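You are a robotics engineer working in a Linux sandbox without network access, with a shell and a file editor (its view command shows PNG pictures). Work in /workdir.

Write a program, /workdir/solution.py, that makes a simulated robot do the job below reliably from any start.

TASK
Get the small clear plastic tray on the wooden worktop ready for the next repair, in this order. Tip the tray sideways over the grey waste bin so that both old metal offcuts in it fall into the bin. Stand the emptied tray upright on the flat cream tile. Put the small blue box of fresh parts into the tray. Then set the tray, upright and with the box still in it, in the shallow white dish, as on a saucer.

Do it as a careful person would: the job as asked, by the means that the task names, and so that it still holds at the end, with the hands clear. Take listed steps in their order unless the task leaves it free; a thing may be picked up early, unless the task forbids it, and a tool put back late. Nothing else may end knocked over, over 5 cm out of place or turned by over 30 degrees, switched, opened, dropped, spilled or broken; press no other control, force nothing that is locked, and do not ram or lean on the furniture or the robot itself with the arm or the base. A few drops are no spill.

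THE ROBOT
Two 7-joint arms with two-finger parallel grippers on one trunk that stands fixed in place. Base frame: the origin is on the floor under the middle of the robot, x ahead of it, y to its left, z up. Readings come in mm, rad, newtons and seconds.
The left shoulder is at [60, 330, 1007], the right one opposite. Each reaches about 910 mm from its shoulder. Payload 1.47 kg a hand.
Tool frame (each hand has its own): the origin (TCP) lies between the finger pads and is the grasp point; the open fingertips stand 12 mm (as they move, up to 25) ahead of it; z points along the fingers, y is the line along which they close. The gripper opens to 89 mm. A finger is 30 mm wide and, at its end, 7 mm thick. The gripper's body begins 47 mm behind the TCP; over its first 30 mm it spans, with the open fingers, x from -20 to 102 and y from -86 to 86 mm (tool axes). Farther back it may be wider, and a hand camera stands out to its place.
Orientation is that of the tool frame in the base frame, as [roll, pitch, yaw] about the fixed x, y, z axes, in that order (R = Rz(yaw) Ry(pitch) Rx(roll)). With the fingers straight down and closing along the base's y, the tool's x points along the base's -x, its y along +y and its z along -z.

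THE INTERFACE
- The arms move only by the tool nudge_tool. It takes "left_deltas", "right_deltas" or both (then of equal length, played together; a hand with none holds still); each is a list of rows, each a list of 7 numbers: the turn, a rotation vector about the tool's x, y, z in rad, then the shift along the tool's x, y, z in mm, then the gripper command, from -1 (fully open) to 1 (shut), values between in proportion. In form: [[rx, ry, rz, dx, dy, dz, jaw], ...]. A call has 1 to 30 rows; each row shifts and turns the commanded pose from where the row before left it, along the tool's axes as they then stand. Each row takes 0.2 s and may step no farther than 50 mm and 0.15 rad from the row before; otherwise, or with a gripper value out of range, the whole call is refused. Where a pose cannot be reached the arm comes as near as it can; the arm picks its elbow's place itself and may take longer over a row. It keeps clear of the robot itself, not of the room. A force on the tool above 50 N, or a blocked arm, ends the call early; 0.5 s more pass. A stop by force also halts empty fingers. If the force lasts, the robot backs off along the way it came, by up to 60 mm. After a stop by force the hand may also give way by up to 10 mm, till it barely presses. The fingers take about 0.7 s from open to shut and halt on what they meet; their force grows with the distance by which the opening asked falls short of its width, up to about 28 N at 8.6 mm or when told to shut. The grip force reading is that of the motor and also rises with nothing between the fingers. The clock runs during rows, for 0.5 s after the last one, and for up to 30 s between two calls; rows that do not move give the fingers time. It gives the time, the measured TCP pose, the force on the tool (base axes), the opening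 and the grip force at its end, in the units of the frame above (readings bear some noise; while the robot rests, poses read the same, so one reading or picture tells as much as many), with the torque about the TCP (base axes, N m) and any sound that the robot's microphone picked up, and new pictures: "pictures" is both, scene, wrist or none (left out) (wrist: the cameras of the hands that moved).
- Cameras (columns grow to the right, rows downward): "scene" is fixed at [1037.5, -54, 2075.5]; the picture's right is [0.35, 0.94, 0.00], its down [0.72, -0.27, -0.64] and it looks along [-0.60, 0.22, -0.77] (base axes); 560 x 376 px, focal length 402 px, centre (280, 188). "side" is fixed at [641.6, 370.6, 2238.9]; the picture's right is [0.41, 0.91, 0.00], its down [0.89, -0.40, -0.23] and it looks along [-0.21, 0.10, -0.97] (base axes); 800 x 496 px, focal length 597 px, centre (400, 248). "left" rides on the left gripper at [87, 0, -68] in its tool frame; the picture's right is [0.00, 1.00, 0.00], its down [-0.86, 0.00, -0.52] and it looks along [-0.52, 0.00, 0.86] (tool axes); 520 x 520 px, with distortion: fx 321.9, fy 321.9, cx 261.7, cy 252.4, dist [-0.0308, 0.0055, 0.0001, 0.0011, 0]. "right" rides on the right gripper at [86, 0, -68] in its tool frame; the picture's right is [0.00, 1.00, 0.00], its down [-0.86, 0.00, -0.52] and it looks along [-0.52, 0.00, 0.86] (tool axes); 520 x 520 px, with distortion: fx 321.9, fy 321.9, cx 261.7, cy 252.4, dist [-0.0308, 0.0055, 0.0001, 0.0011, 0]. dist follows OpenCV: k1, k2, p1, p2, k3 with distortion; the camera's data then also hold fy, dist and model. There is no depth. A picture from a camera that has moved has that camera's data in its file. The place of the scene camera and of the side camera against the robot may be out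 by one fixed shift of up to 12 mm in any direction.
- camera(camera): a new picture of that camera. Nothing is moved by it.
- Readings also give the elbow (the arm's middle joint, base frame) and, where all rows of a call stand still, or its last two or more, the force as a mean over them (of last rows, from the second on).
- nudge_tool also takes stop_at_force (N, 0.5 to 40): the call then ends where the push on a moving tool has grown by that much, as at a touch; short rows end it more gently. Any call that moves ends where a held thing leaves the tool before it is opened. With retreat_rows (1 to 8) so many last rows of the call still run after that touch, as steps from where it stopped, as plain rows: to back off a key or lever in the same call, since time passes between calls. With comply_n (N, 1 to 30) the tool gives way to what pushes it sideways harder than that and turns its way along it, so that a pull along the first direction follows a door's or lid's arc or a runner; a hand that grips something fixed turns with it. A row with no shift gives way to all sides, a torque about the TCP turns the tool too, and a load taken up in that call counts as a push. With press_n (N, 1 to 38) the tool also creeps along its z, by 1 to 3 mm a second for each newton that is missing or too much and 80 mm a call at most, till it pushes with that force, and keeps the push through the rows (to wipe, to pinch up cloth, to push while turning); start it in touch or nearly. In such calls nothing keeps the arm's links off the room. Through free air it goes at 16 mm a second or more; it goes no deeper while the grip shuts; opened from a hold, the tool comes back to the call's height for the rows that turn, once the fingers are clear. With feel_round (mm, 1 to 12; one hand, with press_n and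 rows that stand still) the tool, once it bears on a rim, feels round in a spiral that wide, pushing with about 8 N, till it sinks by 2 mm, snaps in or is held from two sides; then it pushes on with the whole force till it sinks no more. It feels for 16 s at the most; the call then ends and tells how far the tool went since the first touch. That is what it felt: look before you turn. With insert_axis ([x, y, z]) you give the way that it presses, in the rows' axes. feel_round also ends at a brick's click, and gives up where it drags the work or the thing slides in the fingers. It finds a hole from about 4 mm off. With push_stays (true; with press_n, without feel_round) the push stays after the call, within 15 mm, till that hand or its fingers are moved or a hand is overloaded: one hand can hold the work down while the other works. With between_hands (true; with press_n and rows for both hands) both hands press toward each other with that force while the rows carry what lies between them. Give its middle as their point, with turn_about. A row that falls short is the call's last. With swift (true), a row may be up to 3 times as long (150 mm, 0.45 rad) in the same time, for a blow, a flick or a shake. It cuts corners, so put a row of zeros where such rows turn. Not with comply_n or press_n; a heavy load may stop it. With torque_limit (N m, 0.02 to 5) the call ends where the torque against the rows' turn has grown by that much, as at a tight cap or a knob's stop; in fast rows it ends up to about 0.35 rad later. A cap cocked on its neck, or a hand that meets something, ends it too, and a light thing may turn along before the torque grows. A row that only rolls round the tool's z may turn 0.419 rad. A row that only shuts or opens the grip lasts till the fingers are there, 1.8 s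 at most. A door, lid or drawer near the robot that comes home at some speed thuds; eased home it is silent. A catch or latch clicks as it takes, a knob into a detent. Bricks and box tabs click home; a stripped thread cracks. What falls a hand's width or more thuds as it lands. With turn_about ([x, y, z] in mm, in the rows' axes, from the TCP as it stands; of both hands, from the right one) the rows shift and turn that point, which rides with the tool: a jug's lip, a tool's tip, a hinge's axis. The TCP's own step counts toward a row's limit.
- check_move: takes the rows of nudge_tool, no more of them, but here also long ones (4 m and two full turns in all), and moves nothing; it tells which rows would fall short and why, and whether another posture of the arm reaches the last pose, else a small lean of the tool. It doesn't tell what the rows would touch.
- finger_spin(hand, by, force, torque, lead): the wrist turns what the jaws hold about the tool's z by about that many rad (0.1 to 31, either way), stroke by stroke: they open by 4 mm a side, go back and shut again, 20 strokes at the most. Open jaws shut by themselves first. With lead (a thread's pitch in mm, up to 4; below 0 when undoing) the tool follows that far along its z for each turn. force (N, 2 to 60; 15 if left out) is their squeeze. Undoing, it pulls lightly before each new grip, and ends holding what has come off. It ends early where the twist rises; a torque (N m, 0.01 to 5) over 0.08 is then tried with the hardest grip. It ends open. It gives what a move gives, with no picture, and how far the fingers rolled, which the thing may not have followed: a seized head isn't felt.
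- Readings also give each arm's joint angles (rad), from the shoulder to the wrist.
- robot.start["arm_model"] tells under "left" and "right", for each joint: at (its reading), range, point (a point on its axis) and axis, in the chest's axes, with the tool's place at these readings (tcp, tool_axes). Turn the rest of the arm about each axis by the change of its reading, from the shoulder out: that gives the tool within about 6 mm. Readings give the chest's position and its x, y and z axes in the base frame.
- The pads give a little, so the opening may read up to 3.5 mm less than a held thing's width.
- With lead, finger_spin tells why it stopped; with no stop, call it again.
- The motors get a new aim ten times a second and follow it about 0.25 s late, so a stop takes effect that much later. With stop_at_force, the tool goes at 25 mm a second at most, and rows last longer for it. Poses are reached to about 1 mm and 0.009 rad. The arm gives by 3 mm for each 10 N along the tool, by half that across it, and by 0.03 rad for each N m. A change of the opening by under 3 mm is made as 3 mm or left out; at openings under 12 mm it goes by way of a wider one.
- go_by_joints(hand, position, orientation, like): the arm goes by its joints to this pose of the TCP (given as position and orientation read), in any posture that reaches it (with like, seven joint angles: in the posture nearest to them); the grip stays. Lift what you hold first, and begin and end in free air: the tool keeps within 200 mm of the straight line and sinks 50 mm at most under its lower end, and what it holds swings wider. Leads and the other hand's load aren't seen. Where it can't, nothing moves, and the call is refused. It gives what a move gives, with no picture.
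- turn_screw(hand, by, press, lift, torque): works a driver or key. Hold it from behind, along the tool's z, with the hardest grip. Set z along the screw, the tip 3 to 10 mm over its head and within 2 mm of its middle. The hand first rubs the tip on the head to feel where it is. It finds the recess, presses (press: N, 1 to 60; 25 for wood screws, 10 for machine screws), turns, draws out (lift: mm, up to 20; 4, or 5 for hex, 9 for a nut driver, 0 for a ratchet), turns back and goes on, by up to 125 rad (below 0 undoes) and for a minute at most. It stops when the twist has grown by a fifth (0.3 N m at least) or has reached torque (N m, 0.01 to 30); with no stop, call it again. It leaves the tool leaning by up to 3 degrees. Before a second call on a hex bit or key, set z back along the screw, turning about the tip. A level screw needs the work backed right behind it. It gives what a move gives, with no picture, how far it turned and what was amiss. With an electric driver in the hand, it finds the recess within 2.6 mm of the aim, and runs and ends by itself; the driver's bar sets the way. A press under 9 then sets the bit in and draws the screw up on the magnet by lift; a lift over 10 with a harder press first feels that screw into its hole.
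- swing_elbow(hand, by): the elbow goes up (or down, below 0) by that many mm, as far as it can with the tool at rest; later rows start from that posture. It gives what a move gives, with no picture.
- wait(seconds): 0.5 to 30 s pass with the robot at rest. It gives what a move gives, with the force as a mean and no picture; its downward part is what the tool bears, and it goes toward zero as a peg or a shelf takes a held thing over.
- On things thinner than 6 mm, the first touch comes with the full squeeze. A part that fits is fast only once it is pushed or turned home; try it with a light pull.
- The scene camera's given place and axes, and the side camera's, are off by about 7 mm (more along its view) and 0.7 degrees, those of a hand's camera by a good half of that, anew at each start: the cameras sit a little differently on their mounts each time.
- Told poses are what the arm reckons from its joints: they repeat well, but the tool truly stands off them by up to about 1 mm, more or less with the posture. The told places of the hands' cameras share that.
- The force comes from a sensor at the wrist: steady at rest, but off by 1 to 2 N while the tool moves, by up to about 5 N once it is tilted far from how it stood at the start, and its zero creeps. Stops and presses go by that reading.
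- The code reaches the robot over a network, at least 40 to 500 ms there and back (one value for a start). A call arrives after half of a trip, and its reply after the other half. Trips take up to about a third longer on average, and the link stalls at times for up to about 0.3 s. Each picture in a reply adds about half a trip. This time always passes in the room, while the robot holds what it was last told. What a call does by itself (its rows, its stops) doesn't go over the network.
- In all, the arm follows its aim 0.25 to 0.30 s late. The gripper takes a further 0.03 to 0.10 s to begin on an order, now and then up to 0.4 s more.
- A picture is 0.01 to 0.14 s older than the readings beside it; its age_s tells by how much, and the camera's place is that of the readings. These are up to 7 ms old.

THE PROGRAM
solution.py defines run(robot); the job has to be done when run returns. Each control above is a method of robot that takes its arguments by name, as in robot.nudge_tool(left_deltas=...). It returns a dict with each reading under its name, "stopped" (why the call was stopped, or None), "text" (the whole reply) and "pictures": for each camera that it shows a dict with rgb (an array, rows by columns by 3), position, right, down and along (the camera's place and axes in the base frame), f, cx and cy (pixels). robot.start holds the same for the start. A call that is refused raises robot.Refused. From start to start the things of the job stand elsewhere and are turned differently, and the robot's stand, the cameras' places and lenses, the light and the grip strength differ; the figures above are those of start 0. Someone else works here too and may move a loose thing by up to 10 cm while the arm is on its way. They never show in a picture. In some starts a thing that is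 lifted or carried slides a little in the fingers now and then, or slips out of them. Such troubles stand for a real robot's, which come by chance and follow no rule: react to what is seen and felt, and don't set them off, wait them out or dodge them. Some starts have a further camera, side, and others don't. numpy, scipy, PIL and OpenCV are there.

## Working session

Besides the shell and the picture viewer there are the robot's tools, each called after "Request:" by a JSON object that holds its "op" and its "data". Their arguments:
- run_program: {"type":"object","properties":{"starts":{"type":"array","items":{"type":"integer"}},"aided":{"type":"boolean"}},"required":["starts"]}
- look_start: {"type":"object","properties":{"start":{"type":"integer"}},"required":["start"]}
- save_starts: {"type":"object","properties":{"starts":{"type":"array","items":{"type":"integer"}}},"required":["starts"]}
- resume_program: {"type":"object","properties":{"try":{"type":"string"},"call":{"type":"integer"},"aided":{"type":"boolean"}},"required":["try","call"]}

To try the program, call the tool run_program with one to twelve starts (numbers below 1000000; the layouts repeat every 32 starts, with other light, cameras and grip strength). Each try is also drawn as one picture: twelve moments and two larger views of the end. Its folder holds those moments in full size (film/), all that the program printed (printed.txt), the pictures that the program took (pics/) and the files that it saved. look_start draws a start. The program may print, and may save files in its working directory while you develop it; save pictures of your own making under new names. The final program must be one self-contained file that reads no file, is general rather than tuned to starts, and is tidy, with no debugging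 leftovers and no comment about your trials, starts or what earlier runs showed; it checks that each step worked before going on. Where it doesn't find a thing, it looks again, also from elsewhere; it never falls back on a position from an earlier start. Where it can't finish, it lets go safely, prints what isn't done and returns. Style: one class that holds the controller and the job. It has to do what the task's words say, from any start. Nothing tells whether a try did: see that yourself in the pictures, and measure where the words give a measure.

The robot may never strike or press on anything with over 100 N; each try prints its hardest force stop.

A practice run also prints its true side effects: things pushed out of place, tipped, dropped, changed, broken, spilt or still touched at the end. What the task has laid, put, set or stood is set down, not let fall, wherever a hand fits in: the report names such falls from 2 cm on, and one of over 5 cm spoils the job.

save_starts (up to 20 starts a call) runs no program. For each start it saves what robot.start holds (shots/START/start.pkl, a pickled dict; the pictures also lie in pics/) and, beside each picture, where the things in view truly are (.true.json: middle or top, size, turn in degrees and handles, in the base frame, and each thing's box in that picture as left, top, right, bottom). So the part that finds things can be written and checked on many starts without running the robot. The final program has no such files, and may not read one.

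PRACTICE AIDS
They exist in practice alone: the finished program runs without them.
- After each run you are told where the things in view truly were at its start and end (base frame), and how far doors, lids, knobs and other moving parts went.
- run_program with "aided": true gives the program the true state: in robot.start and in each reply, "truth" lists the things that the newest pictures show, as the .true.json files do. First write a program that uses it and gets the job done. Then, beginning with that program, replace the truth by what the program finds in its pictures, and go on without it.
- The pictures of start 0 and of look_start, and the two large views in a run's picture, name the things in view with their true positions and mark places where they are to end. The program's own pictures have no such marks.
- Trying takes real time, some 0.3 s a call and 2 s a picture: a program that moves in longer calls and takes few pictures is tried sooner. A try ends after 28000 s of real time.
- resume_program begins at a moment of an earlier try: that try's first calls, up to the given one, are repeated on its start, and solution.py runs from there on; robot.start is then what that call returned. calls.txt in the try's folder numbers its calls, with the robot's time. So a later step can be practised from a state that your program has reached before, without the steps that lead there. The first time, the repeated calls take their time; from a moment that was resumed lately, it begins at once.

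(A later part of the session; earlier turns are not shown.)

```bash
cd /workdir; cat src/20_arm.py
```

```text
# ----------------------------------------------------------------------------- arm and hand

GAP_OPEN = 88.8
# Chains of spheres over the right arm's links, from the shoulder with all joints at zero:
# (joint that carries it, radius, points). The left arm is its mirror image.
LINKS = (
    (0, 52, ((0, 0, -200), (0, 0, 0))),
    (1, 45, ((0, 75, 0), (0, 75, 110), (0, 0, 110), (0, 0, 180))),
    (2, 44, ((20, 15, 230), (52, 35, 293), (52, -60, 293))),
    (3, 44, ((15, -70, 335), (-25, -72, 378), (-25, 0, 378), (-25, 0, 480))),
    (4, 39, ((-25, -25, 515), (-25, -55, 560), (-25, -52, 635))),
    (5, 41, ((-25, 15, 635), (-101, 0, 632), (-101, 0, 700))),
    (5, 38, ((-60, 3, 655), (-60, 3, 656))),
    (5, 25, ((-118, 0, 618), (-118, 0, 619))),
)
# Spheres (x, y, z, radius) over the hand's body and camera, in the tool frame.
PALM = np.array([(90, 0, -78, 21), (60, 0, -103, 9), (-37, 0, -89, 22), (-37, 0, -107, 22), (0, 0, -165, 39),
                 (5, 0, -69, 25)] + [(x, side * y, z, radius) for side in (-1, 1) for x, y, z, radius in (
                     (5, 27, -70, 25), (-10, 40, -57, 10), (20, 40, -57, 10), (2, 18, -100, 33),
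                     (0, 11, -133, 37), (0, 45, -158, 12))], float)
# Spheres over a finger, from the middle of its pad's end.
FINGER = np.array([(x, 3.5, -3, 3.5) for x in (-12, 0, 12)]
                  + [(x, 6, z, 6) for x in (-9.5, 9.5) for z in (-14, -26, -38)] + [(0, 6, -50, 13)], float)
# Joint ranges narrower than the arm's own keep it off the stretched and the folded postures.
EASY_LOW = np.array([-2.9, -1.6, -2.9, 0.35, -2.9, -1.3, -2.9])
EASY_HIGH = np.array([2.9, 1.6, 2.9, 2.52, 2.9, 2.7, 2.9])


def fingertip(gap):
    """How far the fingertips stand ahead of the TCP: the fingers swing on 55 mm links."""
    return np.sqrt(55 ** 2 - (gap / 2 - 9) ** 2) - 30


def hand_spheres(gaps):
    gaps = np.asarray(gaps, float)
    finger = FINGER + np.column_stack([0 * gaps, gaps / 2, fingertip(gaps), 0 * gaps])[:, None]
    known = (0, 13, 45, 71, 89)
    knuckle = np.column_stack([0 * gaps, np.interp(gaps, known, (43, 50, 62, 71, 76)),
                               np.interp(gaps, known, (-43, -44, -48, -57, -65)), 0 * gaps + 10])[:, None]
    finger = np.concatenate([finger, knuckle, (knuckle + finger[:, -1:]) / 2], 1)
    return np.concatenate([np.tile(PALM, (len(gaps), 1, 1)), finger, finger * (1, -1, 1, 1)], 1)


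def hand_solids(tool, gap):
    """Blocks around what the hand's camera sees of the hand."""
    tip, blocks = fingertip(gap), [((-20, -55, -150), (31, 55, -45))]
    for low, high in (((-16.5, gap / 2 - 1, tip - 50), (16.5, gap / 2 + 14, tip + 1.5)),
                      ((-14, gap / 2 - 6, -85), (14, gap / 2 + 45, tip - 40))):
        blocks += [(low, high), ((low[0], -high[1], low[2]), (high[0], -low[1], high[2]))]
    return [solid(tool, *block) for block in blocks]


def tool_pose(reading, hand):
    return pose(reading[hand + "_position"], Rotation.from_euler("xyz", reading[hand + "_orientation"]).as_rotvec())


def camera_pose(picture):
    axes = np.column_stack([picture["right"], picture["down"], picture["along"]])
    return pose(picture["position"], Rotation.from_matrix(axes).as_rotvec())


def make_arm(start, hand):
    """The arm's joint axes, tool and body spheres in the base frame, with all joints at zero."""
    model = start["arm_model"][hand]
    chest = pose(start["chest position"])
    chest[:3, :3] = np.transpose(start["chest axes"])
    axes = np.array(model["axis"]) @ chest[:3, :3].T
    arm = SimpleNamespace(hand=hand, axes=axes / length(axes)[:, None], points=transform(chest, model["point"]))
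    undo = link_poses(arm, -np.array([model["at"]]))[0]
    arm.axes = (undo[:, :3, :3] @ arm.axes[..., None])[..., 0]
    arm.points = transform(undo, arm.points[:, None])[:, 0]
    tool_turn = Rotation.from_matrix(np.transpose(model["tool_axes"])).as_rotvec()
    arm.tool = undo[6] @ chest @ pose(model["tcp"], tool_turn)
    mirror = (1, -1 if hand == "left" else 1, 1)
    spheres = []
    for joint, radius, chain in LINKS:
        chain = np.array(chain) * mirror + arm.points[0]
        spheres.append((joint, *chain[0], radius))
        for first, last in zip(chain, chain[1:]):
            count = int(round(length(last - first) / 42))
            spheres += [(joint, *point, radius) for point in np.linspace(first, last, count + 1)[1:]]
    spheres = np.array(spheres)
    arm.carrier, arm.centres, arm.radii = spheres[:, 0].astype(int), spheres[:, 1:4], spheres[:, 4]
    arm.rest = np.array(start[hand + "_joint angles"])
    arm.visited = [arm.rest]
    arm.camera = inverse(tool_pose(start, hand)) @ camera_pose(start["pictures"][hand])
    return arm


def link_poses(arm, joints):
    links = np.zeros((len(joints), 7, 4, 4))
    cross = np.cross(np.eye(3), arm.axes[:, None])
    sine, cosine = np.sin(joints)[..., None, None], np.cos(joints)[..., None, None]
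    links[..., :3, :3] = np.eye(3) + sine * cross + (1 - cosine) * (cross @ cross)
    links[..., :3, 3] = arm.points - (links[..., :3, :3] * arm.points[:, None]).sum(-1)
    links[..., 3, 3] = 1
    for joint in range(1, 7):
        links[:, joint] = links[:, joint - 1] @ links[:, joint]
    return links


def arm_centres(arm, links):
    return np.concatenate([transform(links[:, joint], arm.centres[arm.carrier == joint]) for joint in range(6)], 1)


def same_posture(arm, first, second):
    centres = arm_centres(arm, link_poses(arm, np.array([first, second])))
    return length(centres[0] - centres[1]).max() < 35 and np.abs(first - second)[4:].max() < 0.5


def solve_joints(arm, goals, joints, rounds):
    """Least joint motion toward the tool poses, as the arm itself moves; and which were reached."""
    for last in np.arange(rounds + 1) == rounds:
        links = link_poses(arm, joints)
        tools = links[:, 6] @ arm.tool
        twist = np.cross(tools[:, :3, :3], goals[..., :3, :3], axis=-2).sum(-1) / 2
        error = np.concatenate([(goals[..., :3, 3] - tools[:, :3, 3]) / 300, twist], 1)
        if last:
            facing = (tools[:, :3, :3] * goals[..., :3, :3]).sum((1, 2)) > 2
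            return joints, facing & (length(error) < 0.004)
        axes = (links[..., :3, :3] * arm.axes[:, None]).sum(-1)
        pivots = (links[..., :3, :3] * arm.points[:, None]).sum(-1) + links[..., :3, 3]
        columns = np.concatenate([np.cross(axes, tools[:, None, :3, 3] - pivots) / 300, axes], 2)
        damping = np.eye(6) * (1e-4 + 0.02 * length(error) ** 2)[:, None, None]
        step = (columns @ np.linalg.solve(np.swapaxes(columns, 1, 2) @ columns + damping, error[..., None]))[..., 0]
        step *= np.minimum(1, 0.5 / (np.abs(step).max(1, keepdims=True) + 1e-9))
        joints = np.clip(joints + step, EASY_LOW, EASY_HIGH)


def rows_through(start, goals, step):
    """Rows without their gripper command that lead through the poses, starting and ending gently."""
    poses = np.array([start, *goals])
    shifts, turns = difference(poses[:-1], poses[1:])
    marks = np.concatenate([[0], np.cumsum(np.maximum(length(shifts), 300 * length(turns)) / step + 1e-6)])
    speeds = np.ones(int(marks[-1]) + 2)
    speeds[[0, -1]] = 0.5
    places = np.concatenate([[0], np.cumsum(speeds)]) * marks[-1] / speeds.sum()
    legs = np.clip(np.searchsorted(marks, places) - 1, 0, len(goals) - 1)
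    shares = ((places - marks[legs]) / np.diff(marks)[legs])[:, None]
    poses = shifted(turned(poses[legs], shares * turns[legs]), shares * shifts[legs])
    shifts, turns = difference(np.eye(4), inverse(poses[:-1]) @ poses[1:])
    return np.hstack([turns, shifts])


def arm_solids(arm, joints):
    """Blocks around an arm that stands still."""
    links = link_poses(arm, np.array([joints]))
    hand = hand_spheres([GAP_OPEN])[0]
    centres = np.concatenate([arm_centres(arm, links)[0], transform(links[0, 6] @ arm.tool, hand[:, :3])])
    radii = np.concatenate([arm.radii, hand[:, 3]])[:, None]
    groups = np.concatenate([arm.carrier, np.full(len(hand), 6)])
    return [solid(np.eye(4), (centres - radii)[part].min(0), (centres + radii)[part].max(0))
            for part in (groups <= 1, (groups == 2) | (groups == 3), (groups == 4) | (groups == 5), groups == 6)]


# ---------------------------------------------------------------------------------- planning
#
# Ways of moving are weighed many at a time. A set of plans is a dict of arrays with one row for
# each plan: its joints, tool pose, finger gap and cost so far, the poses it has passed ("path"),
# and, where it has to do with a thing, the tool's pose in that thing's frame ("grip").
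#
# Room is the distance from obstacles, stretched for the parts that are meant to work near
# small things, so that one limit serves for the arm, the hand and the fingers.

ABOVE, RELEASE = 42.0, 9.0
# How high over a thing's foot the fingertips hold it; on the box they stay over the tray's rim.
TIPS = {"tray": 2.0, "dish": 3.0, "box": 17.0}
# How far over its place a thing may be let go where the fingers have no room to open lower down.
DROPS = np.array([0.0, 13.0])
POUR_TILTS = np.radians((0, 45, 90, 130))


def choose(plans, index):
    return {key: value[index] for key, value in plans.items()}


def count(plans):
    return len(plans["cost"])


def repeat(plans, times):
    return choose(plans, np.repeat(np.arange(count(plans)), times))


def cheapest(plans, number, per=None, each=3):
    """The cheapest plans; with per, only so many of those that share that field's value."""
    plans = choose(plans, np.argsort(plans["cost"]))
    if per and count(plans):
        order = np.argsort(plans[per], kind="stable")
        rank = np.arange(len(order)) - np.searchsorted(plans[per][order], plans[per][order])
        plans = choose(plans, np.sort(order[rank < each]))
    return choose(plans, slice(number))


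def promising(plans, number, random):
    """A draw of so many plans that favours the cheap ones but keeps their variety."""
    return choose(plans, np.argsort(plans["cost"] - random.gumbel(0, 1.5, count(plans)))[:number])


def refine(attempt, plans, knobs, random, budget):
    """The cheapest results of attempt(plans), which reads so many numbers from -1 to 1 in their field "knobs".

    The knobs are set at random first, and then to values near those that did well.
    """
    sources = np.resize(np.argsort(plans["cost"]), 2 * budget * bool(count(plans)))
    settings, best = random.uniform(-1, 1, (len(sources), knobs)), None
    for spread in (0.3, 0.15, None):
        results = attempt({**choose(plans, sources), "knobs": settings, "source": sources})
        best = results if best is None else {key: np.concatenate([best[key], results[key]]) for key in best}
        best = cheapest(best, budget, "source")
        if not spread or not count(best):
            return best
        parents = np.resize(np.arange(min(count(best), 25)), budget // 2)
        sources = best["source"][parents]
        settings = np.clip(best["knobs"][parents] + random.normal(0, spread, (len(parents), knobs)), -1, 1)


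def hand_room(world, tools, gaps, grips=None, held=None):
    centres, radii = transform(tools, hand_spheres(gaps)[..., :3]), hand_spheres([0])[0, :, 3]
    stretch = np.where(radii < 7, 6.0, 2.5)
    if held:
        x, y, z = SIZE[held]
        corners = grid(np.linspace(2 - x / 2, x / 2 - 2, 4), np.linspace(2 - y / 2, y / 2 - 2, 3), (7, z - 2))
        centres = np.concatenate([centres, transform(tools @ inverse(grips), corners)], 1)
        radii, stretch = np.append(radii, np.full(len(corners), 2)), np.append(stretch, np.full(len(corners), 6))
    tall, low = (distance(solids, centres) - radii for solids in (world.tall, world.low))
    return (stretch * np.minimum(tall / 2, low)).min(1)


def room(arm, world, joints, gaps, grips=None, held=None):
    links = link_poses(arm, joints)
    tools, centres = links[:, 6] @ arm.tool, arm_centres(arm, links)
    moving = arm.carrier >= 2
    tall, low = (distance(solids, centres[:, moving]) - arm.radii[moving] for solids in (world.tall, world.low))
    palm = np.vstack([PALM[:6], (0, 0, -10, 60)])
    others = arm.carrier <= 3
    own = length(transform(tools, palm[:, :3])[:, :, None] - centres[:, None, others]) - palm[:, 3:] - arm.radii[others]
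    camera = length(transform(tools, palm[:1, :3]) - centres[:, arm.carrier == 4]) - palm[0, 3] - 39
    return np.minimum.reduce([tall.min(1), 1.5 * low.min(1), own.min((1, 2)) - 15, camera.min(1),
                              hand_room(world, tools, gaps, grips, held)])


def strain(joints, space):
    """What it costs to stand so near to obstacles and to the ends of the joints' ranges."""
    slack = np.minimum(joints - EASY_LOW, EASY_HIGH - joints).min(1)
    return (20 / np.maximum(space, 1)) ** 2 + 1.5 * ramp(slack, 0.35, 0)


def in_range(arm, tools):
    return length(tools[:, :3, 3] - 247 * tools[:, :3, 2] - arm.points[0]) < 720


def find_postures(arm, world, plans, random):
    """The plans with joints that put the tool at its pose clear of everything, in several postures each."""
    plans = choose(plans, in_range(arm, plans["tool"]))
    plans = choose(plans, hand_room(world, plans["tool"], plans["gap"]) > world.least)
    plans = repeat(plans, min(700 // max(count(plans), 1) + 6, 60))
    seeds = random.normal((0, 0.3, 0, 1.6, 0, 0.7, 0), (0.6, 0.4, 0.6, 0.4, 1.0, 0.8, 1.5), (count(plans), 7))
    toward = plans["tool"][:, :3, 3] - arm.points[0]
    seeds[:, 0] += np.arctan2(toward[:, 1], toward[:, 0]) * arm.axes[0, 2]
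    plans["joints"], reached = solve_joints(arm, plans["tool"], np.clip(seeds, EASY_LOW, EASY_HIGH), 22)
    plans = choose(plans, reached)
    space = room(arm, world, plans["joints"], plans["gap"])
    plans["worst"] = strain(plans["joints"], space)
    plans["cost"] = plans["cost"] + plans["worst"] + 0.1 * (plans["joints"][:, [0, 2, 4]] ** 2).sum(1)
    plans["path"] = plans["tool"][:, None]
    return choose(plans, space > world.least)


def follow(arm, world, plans, goals, held=None):
    """The plans that can go on straight to their goal poses, as they stand there.

    What is held should stay over the worktop, where a fall does least harm.
    """
    goals = np.broadcast_to(goals, plans["tool"].shape)
    shift, turn = difference(plans["tool"], goals)
    steps = np.ceil(np.maximum(length(shift) / 22, length(turn) / 0.1) + 1e-6)
    joints, worst, risk = plans["joints"].copy(), np.zeros(count(plans)), np.zeros(count(plans))
    alive = np.ones(count(plans), bool)
    for step in itertools.count(1):
        on = np.flatnonzero(alive & (steps >= step))
        if not len(on):
            break
        share = (step / steps[on])[:, None]
        tools = shifted(turned(plans["tool"][on], share * turn[on]), share * shift[on])
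        moved, reached = solve_joints(arm, tools, joints[on], 3)
        space = room(arm, world, moved, plans["gap"][on], plans["grip"][on], held)
        jump = np.abs(moved - joints[on]).max(1)
        worst[on] = np.maximum(worst[on], strain(moved, space) + 3 * ramp(jump, 0.15, 0.4))
        alive[on], joints[on] = reached & (space > world.least) & (jump < 0.4), moved
        if held:
            x, y, z = transform(inverse(world.bench), tools[:, :3, 3]).T
            risk[on] += 0.25 * ramp(np.minimum(x, y), 45, -15)
    cost = plans["cost"] + np.maximum(worst - plans["worst"], 0) + 0.1 * worst + 0.02 * steps + risk
    worst = np.maximum(worst, plans["worst"])
    path = np.concatenate([plans["path"], goals[:, None]], 1)
    return choose({**plans, "joints": joints, "tool": goals, "cost": cost, "worst": worst, "path": path}, alive)


def travel(arm, world, plans, key, held):
    """The plans that can reach the poses in their field key, over a point that their first four knobs set."""
    shift, turn = difference(plans["tool"], plans[key])
    knobs = plans["knobs"]
    share = np.clip(0.5 - shift[:, 2:] / 400 + 0.5 * knobs[:, :1], 0, 1)
    offset = share * shift + 110 * knobs[:, 1:4] * np.abs(knobs[:, 1:4])
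    offset[:, 2] = np.maximum(shift[:, 2], 0) + 70 * knobs[:, 3] ** 3
    plans = follow(arm, world, plans, shifted(turned(plans["tool"], share * turn), offset), held)
    return follow(arm, world, plans, plans[key], held)


def grips_for(name, pour):
    """Tool poses on a thing, and their gaps.

    The tool leans within the plane of the gripped faces. A thing is taken across its width or,
    if it is hollow, by pinching a wall. The tray is best balanced when taken at its middle, but
    for a pour it is taken nearer to one end.
    """
    x, y, _ = SIZE[name]
    holds = []
    for turn in range(4):
        heading, width = turn * np.pi / 2, (y, x)[turn % 2]
        if width < 70:
            backs = [(0, 0)] if name == "box" else [(14, 0)] if pour else [(0, 0), (7, 0.6), (14, 1.8)]
            holds += [(heading, -back * np.array([np.cos(heading), np.sin(heading)]), width, 76, cost) for back, cost in backs]
        if name in HOLLOW:
            wall = np.array([-np.sin(heading), np.cos(heading)]) * (width - WALL) / 2
            holds += [(heading, side * wall, WALL, 16, 3) for side in (-1, 1)]
    rows = []
    for (heading, place, width, gap, cost), lean in itertools.product(holds, np.radians(np.arange(-20, 71, 10))):
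        grip = upright((*place, 0), heading) @ pose(turn=(0, -lean, 0)) @ pose(turn=(np.pi, 0, 0))
        contact = (-15 * np.clip(lean / 0.5, -1, 1), 0, fingertip(width) - 5)
        grip[:2, 3] -= (grip[:3, :3] @ contact)[:2]
        tips = FLOOR + 1.5 if width == WALL else TIPS[name]
        grip[2, 3] = tips + fingertip(width) * np.cos(lean) + 15 * abs(np.sin(lean))
        rows.append((grip, width, gap, cost + (lean - 0.45) ** 2 + (lean < -0.1)))
    grips, widths, gaps, costs = (np.array(column, float) for column in zip(*rows))
    return {"grip": grips, "width": widths, "gap": gaps, "cost": costs}


def twisted(grips, skews, widths):
    """The grips turned about the upright through their fingertips."""
    tips = grips @ pose(np.multiply.outer(fingertip(widths) - 5, UP))
    return turned(tips, np.multiply.outer(skews, UP)) @ inverse(tips) @ grips


def drawn_back(tools, back):
    return tools @ pose(np.multiply.outer(-back, UP))


def skewed(grips, skews):
    """Each grip at each of these angles to the thing. Closing takes up most of a small angle."""
    grips = repeat(grips, len(skews))
    skews, pinched = np.resize(skews, count(grips)), grips["width"] == WALL
    small = np.abs(skews) < 0.5
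    grips["open"] = twisted(grips["grip"], skews, grips["width"])
    grips["grip"] = twisted(grips["grip"], skews * np.where(small, 0.35, 1) * ~pinched, grips["width"])
    grips["gap"] = np.minimum(grips["gap"] + 30 * np.abs(skews), 86)
    grips["cost"], grips["kind"] = grips["cost"] + 8 * np.abs(skews), np.arange(len(skews))
    return choose(grips, small | ~pinched)


def room_to_open(world, tools, widths):
    return np.minimum(hand_room(world, tools, widths), hand_room(world, tools, widths + RELEASE))


def plan_ends(arm, world, plans, spots):
    """Each plan with each of the spots, (pose, cost), at which its hand could let the thing go."""
    plans = repeat(plans, len(spots) * len(DROPS))
    plans["spot"], drops = np.arange(count(plans)) // len(DROPS) % len(spots), np.resize(DROPS, count(plans))
    frames, costs = (np.array(column)[plans["spot"]] for column in zip(*spots))
    plans["place"], plans["end"] = frames, shifted(frames @ plans["grip"], np.outer(drops, UP))
    fits = in_range(arm, plans["end"])
    fits[fits] = room_to_open(world, plans["end"][fits], plans["width"][fits]) > world.least
    plans["cost"] = plans["cost"] + costs + drops / 5
    return choose(plans, fits & ~((drops > 0) & np.roll(fits, 1)))


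def in_sight(arm, tools, points):
    """Which of the points the hand's camera has in its picture, clear of the open fingers."""
    local = transform(inverse(tools), points)
    ahead = transform(inverse(arm.camera), local)
    framed = (np.abs(ahead[..., :2]).max(-1) < 0.7 * ahead[..., 2]) & (length(ahead) < 600)
    return framed & ~hidden(hand_solids(np.eye(4), GAP_OPEN), arm.camera[:3, 3], local)


def in_sight_past(arm, tools, points, grips, held):
    """The same for a hand that holds a thing."""
    x, y, z = SIZE[held]
    eyes = (grips @ arm.camera)[:, None, :3, 3]
    rays = transform(grips @ inverse(tools), points) - eyes
    return in_sight(arm, tools, points) & (entry((-x / 2, -y / 2, 0), (x / 2, y / 2, z), eyes, rays) > 1)


def plan_reach(arm, world, grips, frame, random):
    """Plans that stand at a grip on the thing. Their path leads back out, to where the approach begins."""
    plans = find_postures(arm, world, {**grips, "tool": frame @ grips["open"]}, random)
    plans = repeat(promising(plans, 150, random), 2)
    plans["gripping"] = plans["joints"]
    plans["origin"], plans["back"] = np.arange(count(plans)) // 2, np.resize((90.0, 25.0), count(plans))
    plans["cost"] = plans["cost"] - plans["back"] / 100
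    plans = follow(arm, world, plans, shifted(plans["tool"], ABOVE * UP))
    plans = follow(arm, world, plans, drawn_back(plans["tool"], plans["back"]))
    plans = cheapest(plans, 150, "origin", 1)
    return {**plans, "origin": np.arange(count(plans))}


def plan_lift(arm, world, reaches, step):
    """The same plans with the thing gripped and lifted."""
    plans = {**reaches, "joints": reaches["gripping"], "tool": reaches["path"][:, 0], "gap": reaches["width"],
             "path": reaches["path"][:, :1]}
    plans = follow(arm, world, plans, shifted(plans["tool"], step.lift * UP))
    return follow(arm, world, plans, shifted(plans["tool"], step.lift / 2 * UP), step.name)


def plan_set_down(arm, world, plans, step, spots, random, budget):
    """The plans that can carry the held thing to one of the spots and lower it there.

    They pause on the way, where the thing leaves the camera a view of its place.
    """
    def attempt(plans):
        plans["look"] = plans["above"] = shifted(plans["place"] @ plans["grip"], step.lift * UP)
        if step.host:
            plans["look"] = shifted(plans["above"], (plans["knobs"][:, 4:] + UP) * (80, 80, 50))
            points = transform(plans["place"], grid((-45, 0, 45), (-35, 0, 35), [0]))
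            shown = in_sight_past(arm, plans["look"], points, plans["grip"], step.name)
            plans["cost"] = plans["cost"] + 4 * ramp(shown.mean(1), 0.6, 0)
        plans = travel(arm, world, choose(plans, in_range(arm, plans["look"])), "look", step.name)
        for key in ("above", "end"):
            plans = follow(arm, world, plans, plans[key], step.name)
        return plans

    return refine(attempt, promising(plan_ends(arm, world, plans, spots), 2 * budget, random), 7, random, budget)


def plan_pour(arm, world, plans, bin_frame, random, budget):
    """The plans that can bring the tray over the bin, tip it over sideways and right it again.

    Held across its width, it tips toward a corner away from the hand, so that the offcuts fall
    clear of the fingers. A pinched wall is the shallower hold, and costs more.
    """
    def attempt(plans):
        grips, pinched = plans["grip"], plans["width"] < 2 * WALL
        roll, first, last, x, y, rise, lift = plans["knobs"][:, 4:].T
        side = np.where(pinched, -np.sign((grips[:, :2, 3] * grips[:, :2, 1]).sum(1)), np.sign(roll))
        spout = np.arctan2(grips[:, 1, 1], grips[:, 0, 1]) + np.pi / 2 - side * (0.7 + np.abs(roll) * (0.3 + 0.6 * pinched))
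        lips = np.column_stack([40 * np.cos(spout), 36 * np.sin(spout), 0 * spout + SIZE["tray"][2]])
        tipped = pose(turn=np.outer(POUR_TILTS, (0, 1, 0))) @ (inverse(upright(lips, spout)) @ grips)[:, None]
        first = bearing + 1.1 * first - yaw_of(tipped[:, 0])
        last = bearing + 1.1 * last - np.arctan2(tipped[:, -1, 1, 2], tipped[:, -1, 0, 2])
        share = POUR_TILTS / POUR_TILTS[-1]
        heights = BIN_HEIGHT + np.outer(65 + 30 * lift, 1 - share) + np.outer(90 + 80 * rise, share)
        places = bin_frame[:3, 3] + 25 * np.column_stack([x, y, 0 * x])[:, None] + heights[..., None] * UP
        plans["pour"] = upright(places, first[:, None] + np.outer(wrap(last - first), share)) @ tipped
        plans["level"], full = plans["pour"][:, 0], plans["pour"][:, -1]
        plans["cost"] = plans["cost"] + rise + 0.3 * np.hypot(x, y) + 2.5 * pinched
        plans = choose(plans, in_range(arm, plans["level"]) & in_range(arm, full))
        plans = choose(plans, hand_room(world, plans["pour"][:, -1], plans["gap"], plans["grip"], "tray") > 2 * world.least)
        plans = travel(arm, world, plans, "level", "tray")
        for stage in (1, 2, 3, 2, 1, 0):
            plans = follow(arm, world, plans, plans["pour"][:, stage], "tray")
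        return plans

    bearing = np.arctan2(*(bin_frame[:3, 3] - arm.points[0])[1::-1])
    return refine(attempt, plans, 11, random, budget)


def plan_look(arm, world, points, weights, random):
    """Plans whose camera looks down on the points, cheaper for the weight of those that it shows."""
    number = 250
    aims = pose(random.choice(points, number, p=weights / weights.sum()), random.normal(0, 0.3, (number, 3)) * (1, 1, 0))
    cameras = aims @ upright((0, 0, 0), random.uniform(-np.pi, np.pi, number)) @ pose(turn=(np.pi - 0.2, 0, 0))
    tools = drawn_back(cameras, random.uniform(280, 480, number)) @ inverse(arm.camera)
    plans = find_postures(arm, world, {"tool": tools, "gap": np.full(number, GAP_OPEN), "cost": np.zeros(number)}, random)
    plans = promising(plans, 100, random)
    plans["shown"] = in_sight(arm, plans["tool"], points)
    for shown, camera in zip(plans["shown"], plans["tool"] @ arm.camera):
        shown &= ~hidden(world.tall, camera[:3, 3], points)
    plans["cost"] = plans["cost"] - 20 * plans["shown"] @ weights / weights.sum()
    return cheapest(plans, 1)


def plan_route(arm, world, start, goal, gap, random):
    """Postures that lead from start to goal by straight moves of the joints, or None.

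    Free routes are grown from both ends toward earlier and random postures until two of them meet.
    """
    def effort(first, last):
        return np.abs(last - first) @ (1, 1, 0.5, 0.7, 0.3, 0.3, 0.15)

    def clearance(postures):
        return room(arm, world, postures, np.full(len(postures), gap))

    def extend(routes):
        ends = np.array([postures[-1] for _, postures in routes])
        nearest = effort(ends, vias[:, None]).argmin(1)
        space = clearance(np.linspace(ends[nearest], vias, 24, axis=1).reshape(-1, 7)).reshape(len(vias), -1)
        costs = effort(ends[nearest], vias) + ((30 / np.maximum(space, 1)) ** 2).mean(1) + np.where(space.min(1) > least, 0, np.inf)
        return [(routes[index][0] + cost, routes[index][1] + [via]) for index, cost, via in zip(nearest, costs, vias)]

    least = min(2 * world.least, clearance(np.array([start, goal])).min() - 2)
    outward, homeward, vias = [(0, [start])], [(0, [goal])], goal[None]
    for _ in range(14):
        out, home = extend(outward), extend(homeward)
        best = np.argmin([first[0] + second[0] for first, second in zip(out, home)])
        if out[best][0] + home[best][0] < np.inf:
            return out[best][1][1:] + home[best][1][-2::-1]
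        outward, homeward = ([route for route in routes if route[0] < np.inf] for routes in (outward + out, homeward + home))
        between = start + np.clip(random.uniform(-0.3, 1.3, (300, 1)), 0, 1) * (goal - start)
        beside = [random.choice([postures[-1] for _, postures in routes], 100) for routes in (outward, homeward)]
        vias = np.concatenate([between, *beside])
        vias += random.normal((0, -1, 0, 0, 0, 0, 0), 1.2, vias.shape) * random.uniform(0.05, 0.5, (len(vias), 1))
        vias = np.vstack([arm.visited[-60:], random.permutation(np.clip(vias, EASY_LOW, EASY_HIGH))])
        vias = np.vstack([goal, vias[clearance(vias) > least + world.least][:250]])
    return None
```

```bash
cd /workdir; cat src/40_steps.py src/50_job.py
```

```text
# ------------------------------------------------------------------------------------- steps

HOSTS = {"tray": ("tile", "dish"), "box": ("tray",)}
SQUARE = ((0.0,),)
ASKEW = ((0.0,), (-0.2, 0.2), (-0.4, 0.4, -0.6, 0.6, np.pi / 4))
EASY, HARD, HOPELESS = 5.0, 9.0, 30.0
# A hold that reaches no deeper than this below the tray's rim is too weak to tip it by.
LAST_DEPTH = 5.0
ROUNDS, MOST_POURS = 16, 4
# How far the dish may be moved and turned to make room for the hand.
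DISH_SHIFT = (38, np.radians(22))
TILE_YAWS = np.arange(12) * np.pi / 6
BOX_OFFSETS = (-10, 0, 10)


def seat(name):
    """Where in its own frame a thing bears another."""
    return pose((FLOOR if name in HOLLOW else SIZE[name][2]) * UP)


def lies_in(things, name, host):
    """Whether the one thing stands in or on the other."""
    if name not in things or host not in things:
        return False
    x, y, z = (inverse(things[host] @ seat(host)) @ things[name])[:3, 3]
    return abs(x) < SIZE[host][0] / 2 and abs(y) < SIZE[host][1] / 2 and abs(z) < 2


def host_of(things, name):
    return next((host for host in HOSTS.get(name, ()) if lies_in(things, name, host)), None)


def riders(things, name):
    """What stands on a thing, and what on that."""
    return [rider for other in HOSTS if host_of(things, other) == name for rider in (other, *riders(things, other))]


def stacked(things):
    """The things with each one that seems to stand within its host's footprint put onto that host."""
    for name, hosts in HOSTS.items():
        for host in hosts if name in things else ():
            raised = things[name] @ seat(host)
            if lies_in({**things, name: raised}, name, host):
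                things = after(things, name, raised)
    return things


def after(things, name, frame):
    """The things as they will stand when this one has gone there, with what it bears."""
    return {**things, name: frame, **{rider: frame @ inverse(things[name]) @ things[rider] for rider in riders(things, name)}}


def make_step(name, host, places, skews=SQUARE, pour=False):
    """A thing's move to one of several places, (pose, cost) each: on its host, or else in the base frame."""
    places = [place for place in places if place[1] < min(cost for _, cost in places) + HOPELESS / 2]
    least = min(cost for _, cost in places)
    return SimpleNamespace(name=name, host=host, places=[(frame, cost - least) for frame, cost in places],
                           skews=skews, pour=pour, lift=8.0 if name == "dish" else ABOVE)


def spots_of(step, things):
    base = things[step.host] @ seat(step.host) if step.host else np.eye(4)
    return [(base @ frame, cost) for frame, cost in step.places]


def tile_step(costs, **details):
    return make_step("tray", "tile", [(upright((0, 0, 0), yaw), cost) for yaw, cost in zip(TILE_YAWS, costs)], **details)


def box_step(costs):
    places = [(upright((x, 0, 0), turn * np.pi / 2), cost + abs(x) / 30) for x, cost in zip(BOX_OFFSETS, costs) for turn in range(4)]
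    return make_step("box", "tray", places, ASKEW)


def dish_step():
    places = [(upright((x, y, 0), yaw), abs(x) / 10 + abs(y)) for x, y in ((0, 0), (-5.5, 0), (5.5, 0), (0, -3), (0, 3))
              for yaw in (0, np.pi)]
    return make_step("tray", "dish", places)

# ----------------------------------------------------------------------------------- the job

class TrayJob:
    """Drives the robot through the job and keeps what it knows of the bench."""

    def __init__(self, robot):
        self.robot = robot
        self.reading = robot.start
        self.random = np.random.default_rng(0)
        self.arms = {hand: make_arm(robot.start, hand) for hand in HANDS}
        self.jaws = dict.fromkeys(HANDS, -1.0)
        self.camera_shifts = {}
        self.bench = None
        self.overviews = []
        self.things = {}
        self.votes = 0
        self.clutter = []
        self.last_seen = {}
        self.unchecked = set()
        self.held = None
        self.thuds = self.pours = 0
        self.emptied = self.stood = False
        self.shifted = []

    # ------------------------------------------------------------------------------- moving

    def call(self, control, **arguments):
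        reply = getattr(self.robot, control)(**arguments)
        if "left_position" in reply:
            self.reading = reply
        self.thuds += (reply.get("heard") or "").count("thud")
        return reply

    def tool(self, hand):
        return tool_pose(self.reading, hand)

    def joints(self, hand):
        return np.array(self.reading[hand + "_joint angles"])

    def gap(self, hand):
        return self.reading[hand + "_finger_gap"]

    def move(self, hand, goals, step=30.0, **options):
        """Goes straight from pose to pose, at most so many mm a row. Tells why it was stopped, if it was."""
        rows = [[*row, self.jaws[hand]] for row in rows_through(self.tool(hand), goals, step).tolist()]
        for first in range(0, len(rows), 30):
            stopped = self.call("nudge_tool", **{hand + "_deltas": rows[first:first + 30]}, **options)["stopped"]
            if stopped:
                return stopped
        return None

    def settle(self, hand, goal):
        """Moves the short way to the pose and takes up what is left of the arm's lag."""
        for _ in range(3):
            shift, turn = difference(self.tool(hand), goal)
            if length(shift) < 0.8 and length(turn) < 0.012 or self.move(hand, [goal], 20):
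                return

    def set_gap(self, hand, gap):
        self.jaws[hand] = float(np.clip(1 - 2 * gap / GAP_OPEN, -1, 1))
        self.call("nudge_tool", **{hand + "_deltas": [[0, 0, 0, 0, 0, 0, self.jaws[hand]]] * 2})

    def go_to_posture(self, hand, goal):
        """Brings the empty hand to a posture by its joints, round all that is in the way."""
        arm = self.arms[hand]
        for _ in range(4):
            if same_posture(arm, self.joints(hand), goal):
                return True
            start = self.joints(hand)
            route = plan_route(arm, self.world(hand, self.things), start, goal, self.gap(hand), self.random)
            try:
                for first, last in zip([start, *route], route) if route else ():
                    parts = int(np.ceil(np.abs((last - first) * (1, 1, 1, 1, 0.7, 0.7, 0.5)).max() / 0.5))
                    for posture in np.linspace(first, last, parts + 1)[1:]:
                        tool = link_poses(arm, posture[None])[0, 6] @ arm.tool
                        angles = Rotation.from_matrix(tool[:3, :3]).as_euler("xyz")
                        self.call("go_by_joints", hand=hand, position=tool[:3, 3].tolist(),
                                  orientation=angles.tolist(), like=posture.tolist())
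                        arm.visited.append(posture)
            except self.robot.Refused:
                continue
        return same_posture(arm, self.joints(hand), goal)

    def rest(self, hand):
        if not self.go_to_posture(hand, self.arms[hand].rest):
            raise RuntimeError(f"the {hand} arm finds no way back to its rest")

    def back_off(self, hand):
        """Lifts the empty hand out from among the things and draws it back as far as there is room."""
        if self.tool(hand)[2, 3] < WORKTOP_Z + 75:
            self.move(hand, [shifted(self.tool(hand), ABOVE * UP)], 10)
        for back in (110, 60, 20):
            goal = drawn_back(self.tool(hand), back)
            if goal[2, 3] < WORKTOP_Z + 220 and self.can_follow(hand, [goal]):
                self.move(hand, [goal])
                return

    # ----------------------------------------------------------------------------- planning

    def world(self, hand, things, carried=None, least=10.0):
        """What one arm has to keep clear of: the tall things widely, the low ones narrowly."""
        other = self.arms[OTHER[hand]]
        tall = furniture(self.bench, [name for name in FURNITURE if name != "worktop"]) + [thing_solid("bin", things["bin"])]
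        tall += arm_solids(other, other.rest) + [solid(np.eye(4), *part) for part in STAND]
        gone = (carried, *riders(things, carried)) if carried else ()
        low = furniture(shifted(self.bench, -SKIM * UP), ["worktop"])
        low += [thing_solid(name, shifted(things[name], -SKIM * UP * (name == "tile")))
                for name in SIZE if name in things and name not in gone]
        return SimpleNamespace(tall=tall, low=low + self.clutter, least=least, bench=self.bench)

    def standing(self, hand, grip, width):
        """The one plan that stands where the arm is now."""
        tool = self.tool(hand)
        fields = {"joints": self.joints(hand), "tool": tool, "path": tool[None], "grip": grip, "gap": width,
                  "width": width, "cost": 0.0, "worst": 0.0, "origin": 0}
        return {key: np.array([value]) for key, value in fields.items()}

    def can_follow(self, hand, goals):
        grip, held = (self.held.grip, self.held.name) if self.held else (np.eye(4), None)
        plans, world = self.standing(hand, grip, self.gap(hand)), self.world(hand, self.things, held, 2.0)
        for goal in goals:
            plans = follow(self.arms[hand], world, plans, goal, held)
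        return count(plans) > 0

    def plan_step(self, step, things, least=10.0):
        """The cheapest way for either hand to do the step, with the least cost for each of its places."""
        spots = spots_of(step, things)
        best = SimpleNamespace(step=step, hand=None, cost=HOPELESS, costs=np.full(len(spots), HOPELESS))
        for skews, (hand, arm) in itertools.product(step.skews, self.arms.items()):
            if best.cost < EASY and skews[0]:
                break
            world = self.world(hand, things, step.name, least)
            grips = skewed(grips_for(step.name, step.pour), skews)
            grips = choose(grips, np.isin(grips["kind"], plan_ends(arm, world, grips, spots)["kind"]))
            reaches = plan_reach(arm, self.world(hand, things, None, least), grips, things[step.name], self.random)
            plans = plan_lift(arm, world, reaches, step)
            if step.pour:
                plans = cheapest(plan_pour(arm, world, plans, things["bin"], self.random, 600), 20, "origin", 1)
            plans = plan_set_down(arm, world, plans, step, spots, self.random, 200)
            np.minimum.at(best.costs, plans["spot"], plans["cost"])
            if count(plans) and plans["cost"][0] < best.cost:
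                best.hand, best.cost, best.reach = hand, plans["cost"][0], choose(reaches, plans["origin"][0])
        return best

    def dish_costs(self, things):
        """What it will cost to bring the tray into the dish from each of its places on the tile."""
        costs = HOPELESS
        for yaw in (0, np.pi):
            tray = things["dish"] @ upright((0, 0, FLOOR + 9), yaw) @ pose((4, 0, 0))
            done = {**things, "tray": tray, "box": tray @ pose((max(BOX_OFFSETS), 0, FLOOR))}
            costs = np.minimum(costs, self.plan_step(tile_step(0 * TILE_YAWS), done).costs)
        return np.minimum(costs, np.roll(costs, len(costs) // 2))

    def free_places(self, name):
        """Poses near a thing at which it would stand on the worktop clear of all else."""
        frame, (x, y, _) = self.things[name], SIZE[name]
        reach, turn = DISH_SHIFT if name == "dish" else (250, np.pi)
        offsets = self.random.uniform(-1, 1, (400, 3)) * (reach, reach, turn)
        offsets = offsets[length(offsets[:, :2]) < reach]
        frames = upright((offsets + frame[:3, 3]) * (1, 1, 0) + WORKTOP_Z * UP, yaw_of(frame) + offsets[:, 2])
        feet = transform(frames, grid(np.linspace(-x, x, 7) / 2, np.linspace(-y, y, 5) / 2, [8]))
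        world = self.world(HANDS[0], self.things, name)
        clear = distance(world.tall + world.low[1:], feet).min(1) > 3 + reach / 20
        return frames[clear & (distance(furniture(self.bench, ["cupboard"]), feet - 200 * UP).max(1) < -10)]

    def plan_shift(self, name, rate):
        """A way to move a thing to a free place where rate(things) is low. Its cost includes that rate."""
        good = []
        for _ in range(4):
            frames = self.free_places(name)[:60]
            places = [(frame, 0) for frame in frames]
            costs = self.plan_step(make_step(name, None, places, skews=ASKEW), self.things).costs if places else []
            for index in np.argsort(costs):
                if costs[index] < HOPELESS and sum(cost < EASY for _, cost in good) < 4:
                    good.append((frames[index], rate(after(self.things, name, frames[index]))))
            if sum(cost < HARD for _, cost in good) >= 2:
                break
        good = [place for place in good if place[1] < HOPELESS]
        if not good:
            return SimpleNamespace(hand=None, cost=HOPELESS)
        way = self.plan_step(make_step(name, None, good, skews=ASKEW), self.things)
        way.cost += min(cost for _, cost in good)
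        return way

    def plan_eased(self, step):
        """The way to do the step or, where that is hard, a way to move its thing to a handier place first."""
        way = self.plan_step(step, self.things)
        for _ in range(3):
            if way.cost > HARD:
                way = min(way, self.plan_step(step, self.things), key=lambda way: way.cost)
        if way.cost > (2 * HARD if self.shifted[-1:] == [step.name] else HARD):
            shift = self.plan_shift(step.name, lambda things: self.plan_step(step, things).cost)
            if shift.cost + 1 < way.cost:
                return shift
        return way if way.hand else self.plan_step(step, self.things, 4.0)

    def plan_next(self):
        """The next thing to move, and how."""
        things = self.things
        if not self.emptied or not self.stood or not (lies_in(things, "tray", "tile") or lies_in(things, "box", "tray")):
            costs = self.dish_costs(things)
            return self.plan_dish_shift(costs.min(), lambda things: self.dish_costs(things).min()) or self.plan_eased(
                tile_step(costs + 2 * np.abs(np.sin(TILE_YAWS)), pour=not self.emptied))
        if not lies_in(things, "box", "tray"):
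            boxed = [{**things, "box": things["tray"] @ pose((x, 0, FLOOR))} for x in BOX_OFFSETS]
            return self.plan_eased(box_step([self.plan_step(dish_step(), things).cost for things in boxed]))
        way = self.plan_eased(dish_step())
        return self.plan_dish_shift(way.cost - EASY, lambda things: self.plan_step(dish_step(), things).cost) or way

    def plan_dish_shift(self, cost, rate):
        """A way to draw the dish a little out of a corner where it is hard to reach, if that helps."""
        if cost > EASY and "dish" not in self.shifted:
            shift = self.plan_shift("dish", rate)
            if shift.cost + 1 < cost:
                return shift
        return None

    def plan_carry(self, step, lift=0.0):
        """A way to do the rest of the step with what the hand holds, once it has risen so far, or None."""
        held, arm = self.held, self.arms[self.held.hand]
        for least, budget in ((10.0, 400), (10.0, 1500), (4.0, 1500)):
            world = self.world(held.hand, self.things, held.name, least)
            plans = self.standing(held.hand, held.grip, held.width)
            plans["tool"] = shifted(plans["tool"], lift * UP)
            plans["joints"], _ = solve_joints(arm, plans["tool"], plans["joints"], 6)
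            if step.pour and not self.emptied:
                plans = cheapest(plan_pour(arm, world, plans, self.things["bin"], self.random, budget), 20)
            plans = plan_set_down(arm, world, plans, step, spots_of(step, self.things), self.random, budget)
            if count(plans):
                return choose(plans, 0)
        return None
```

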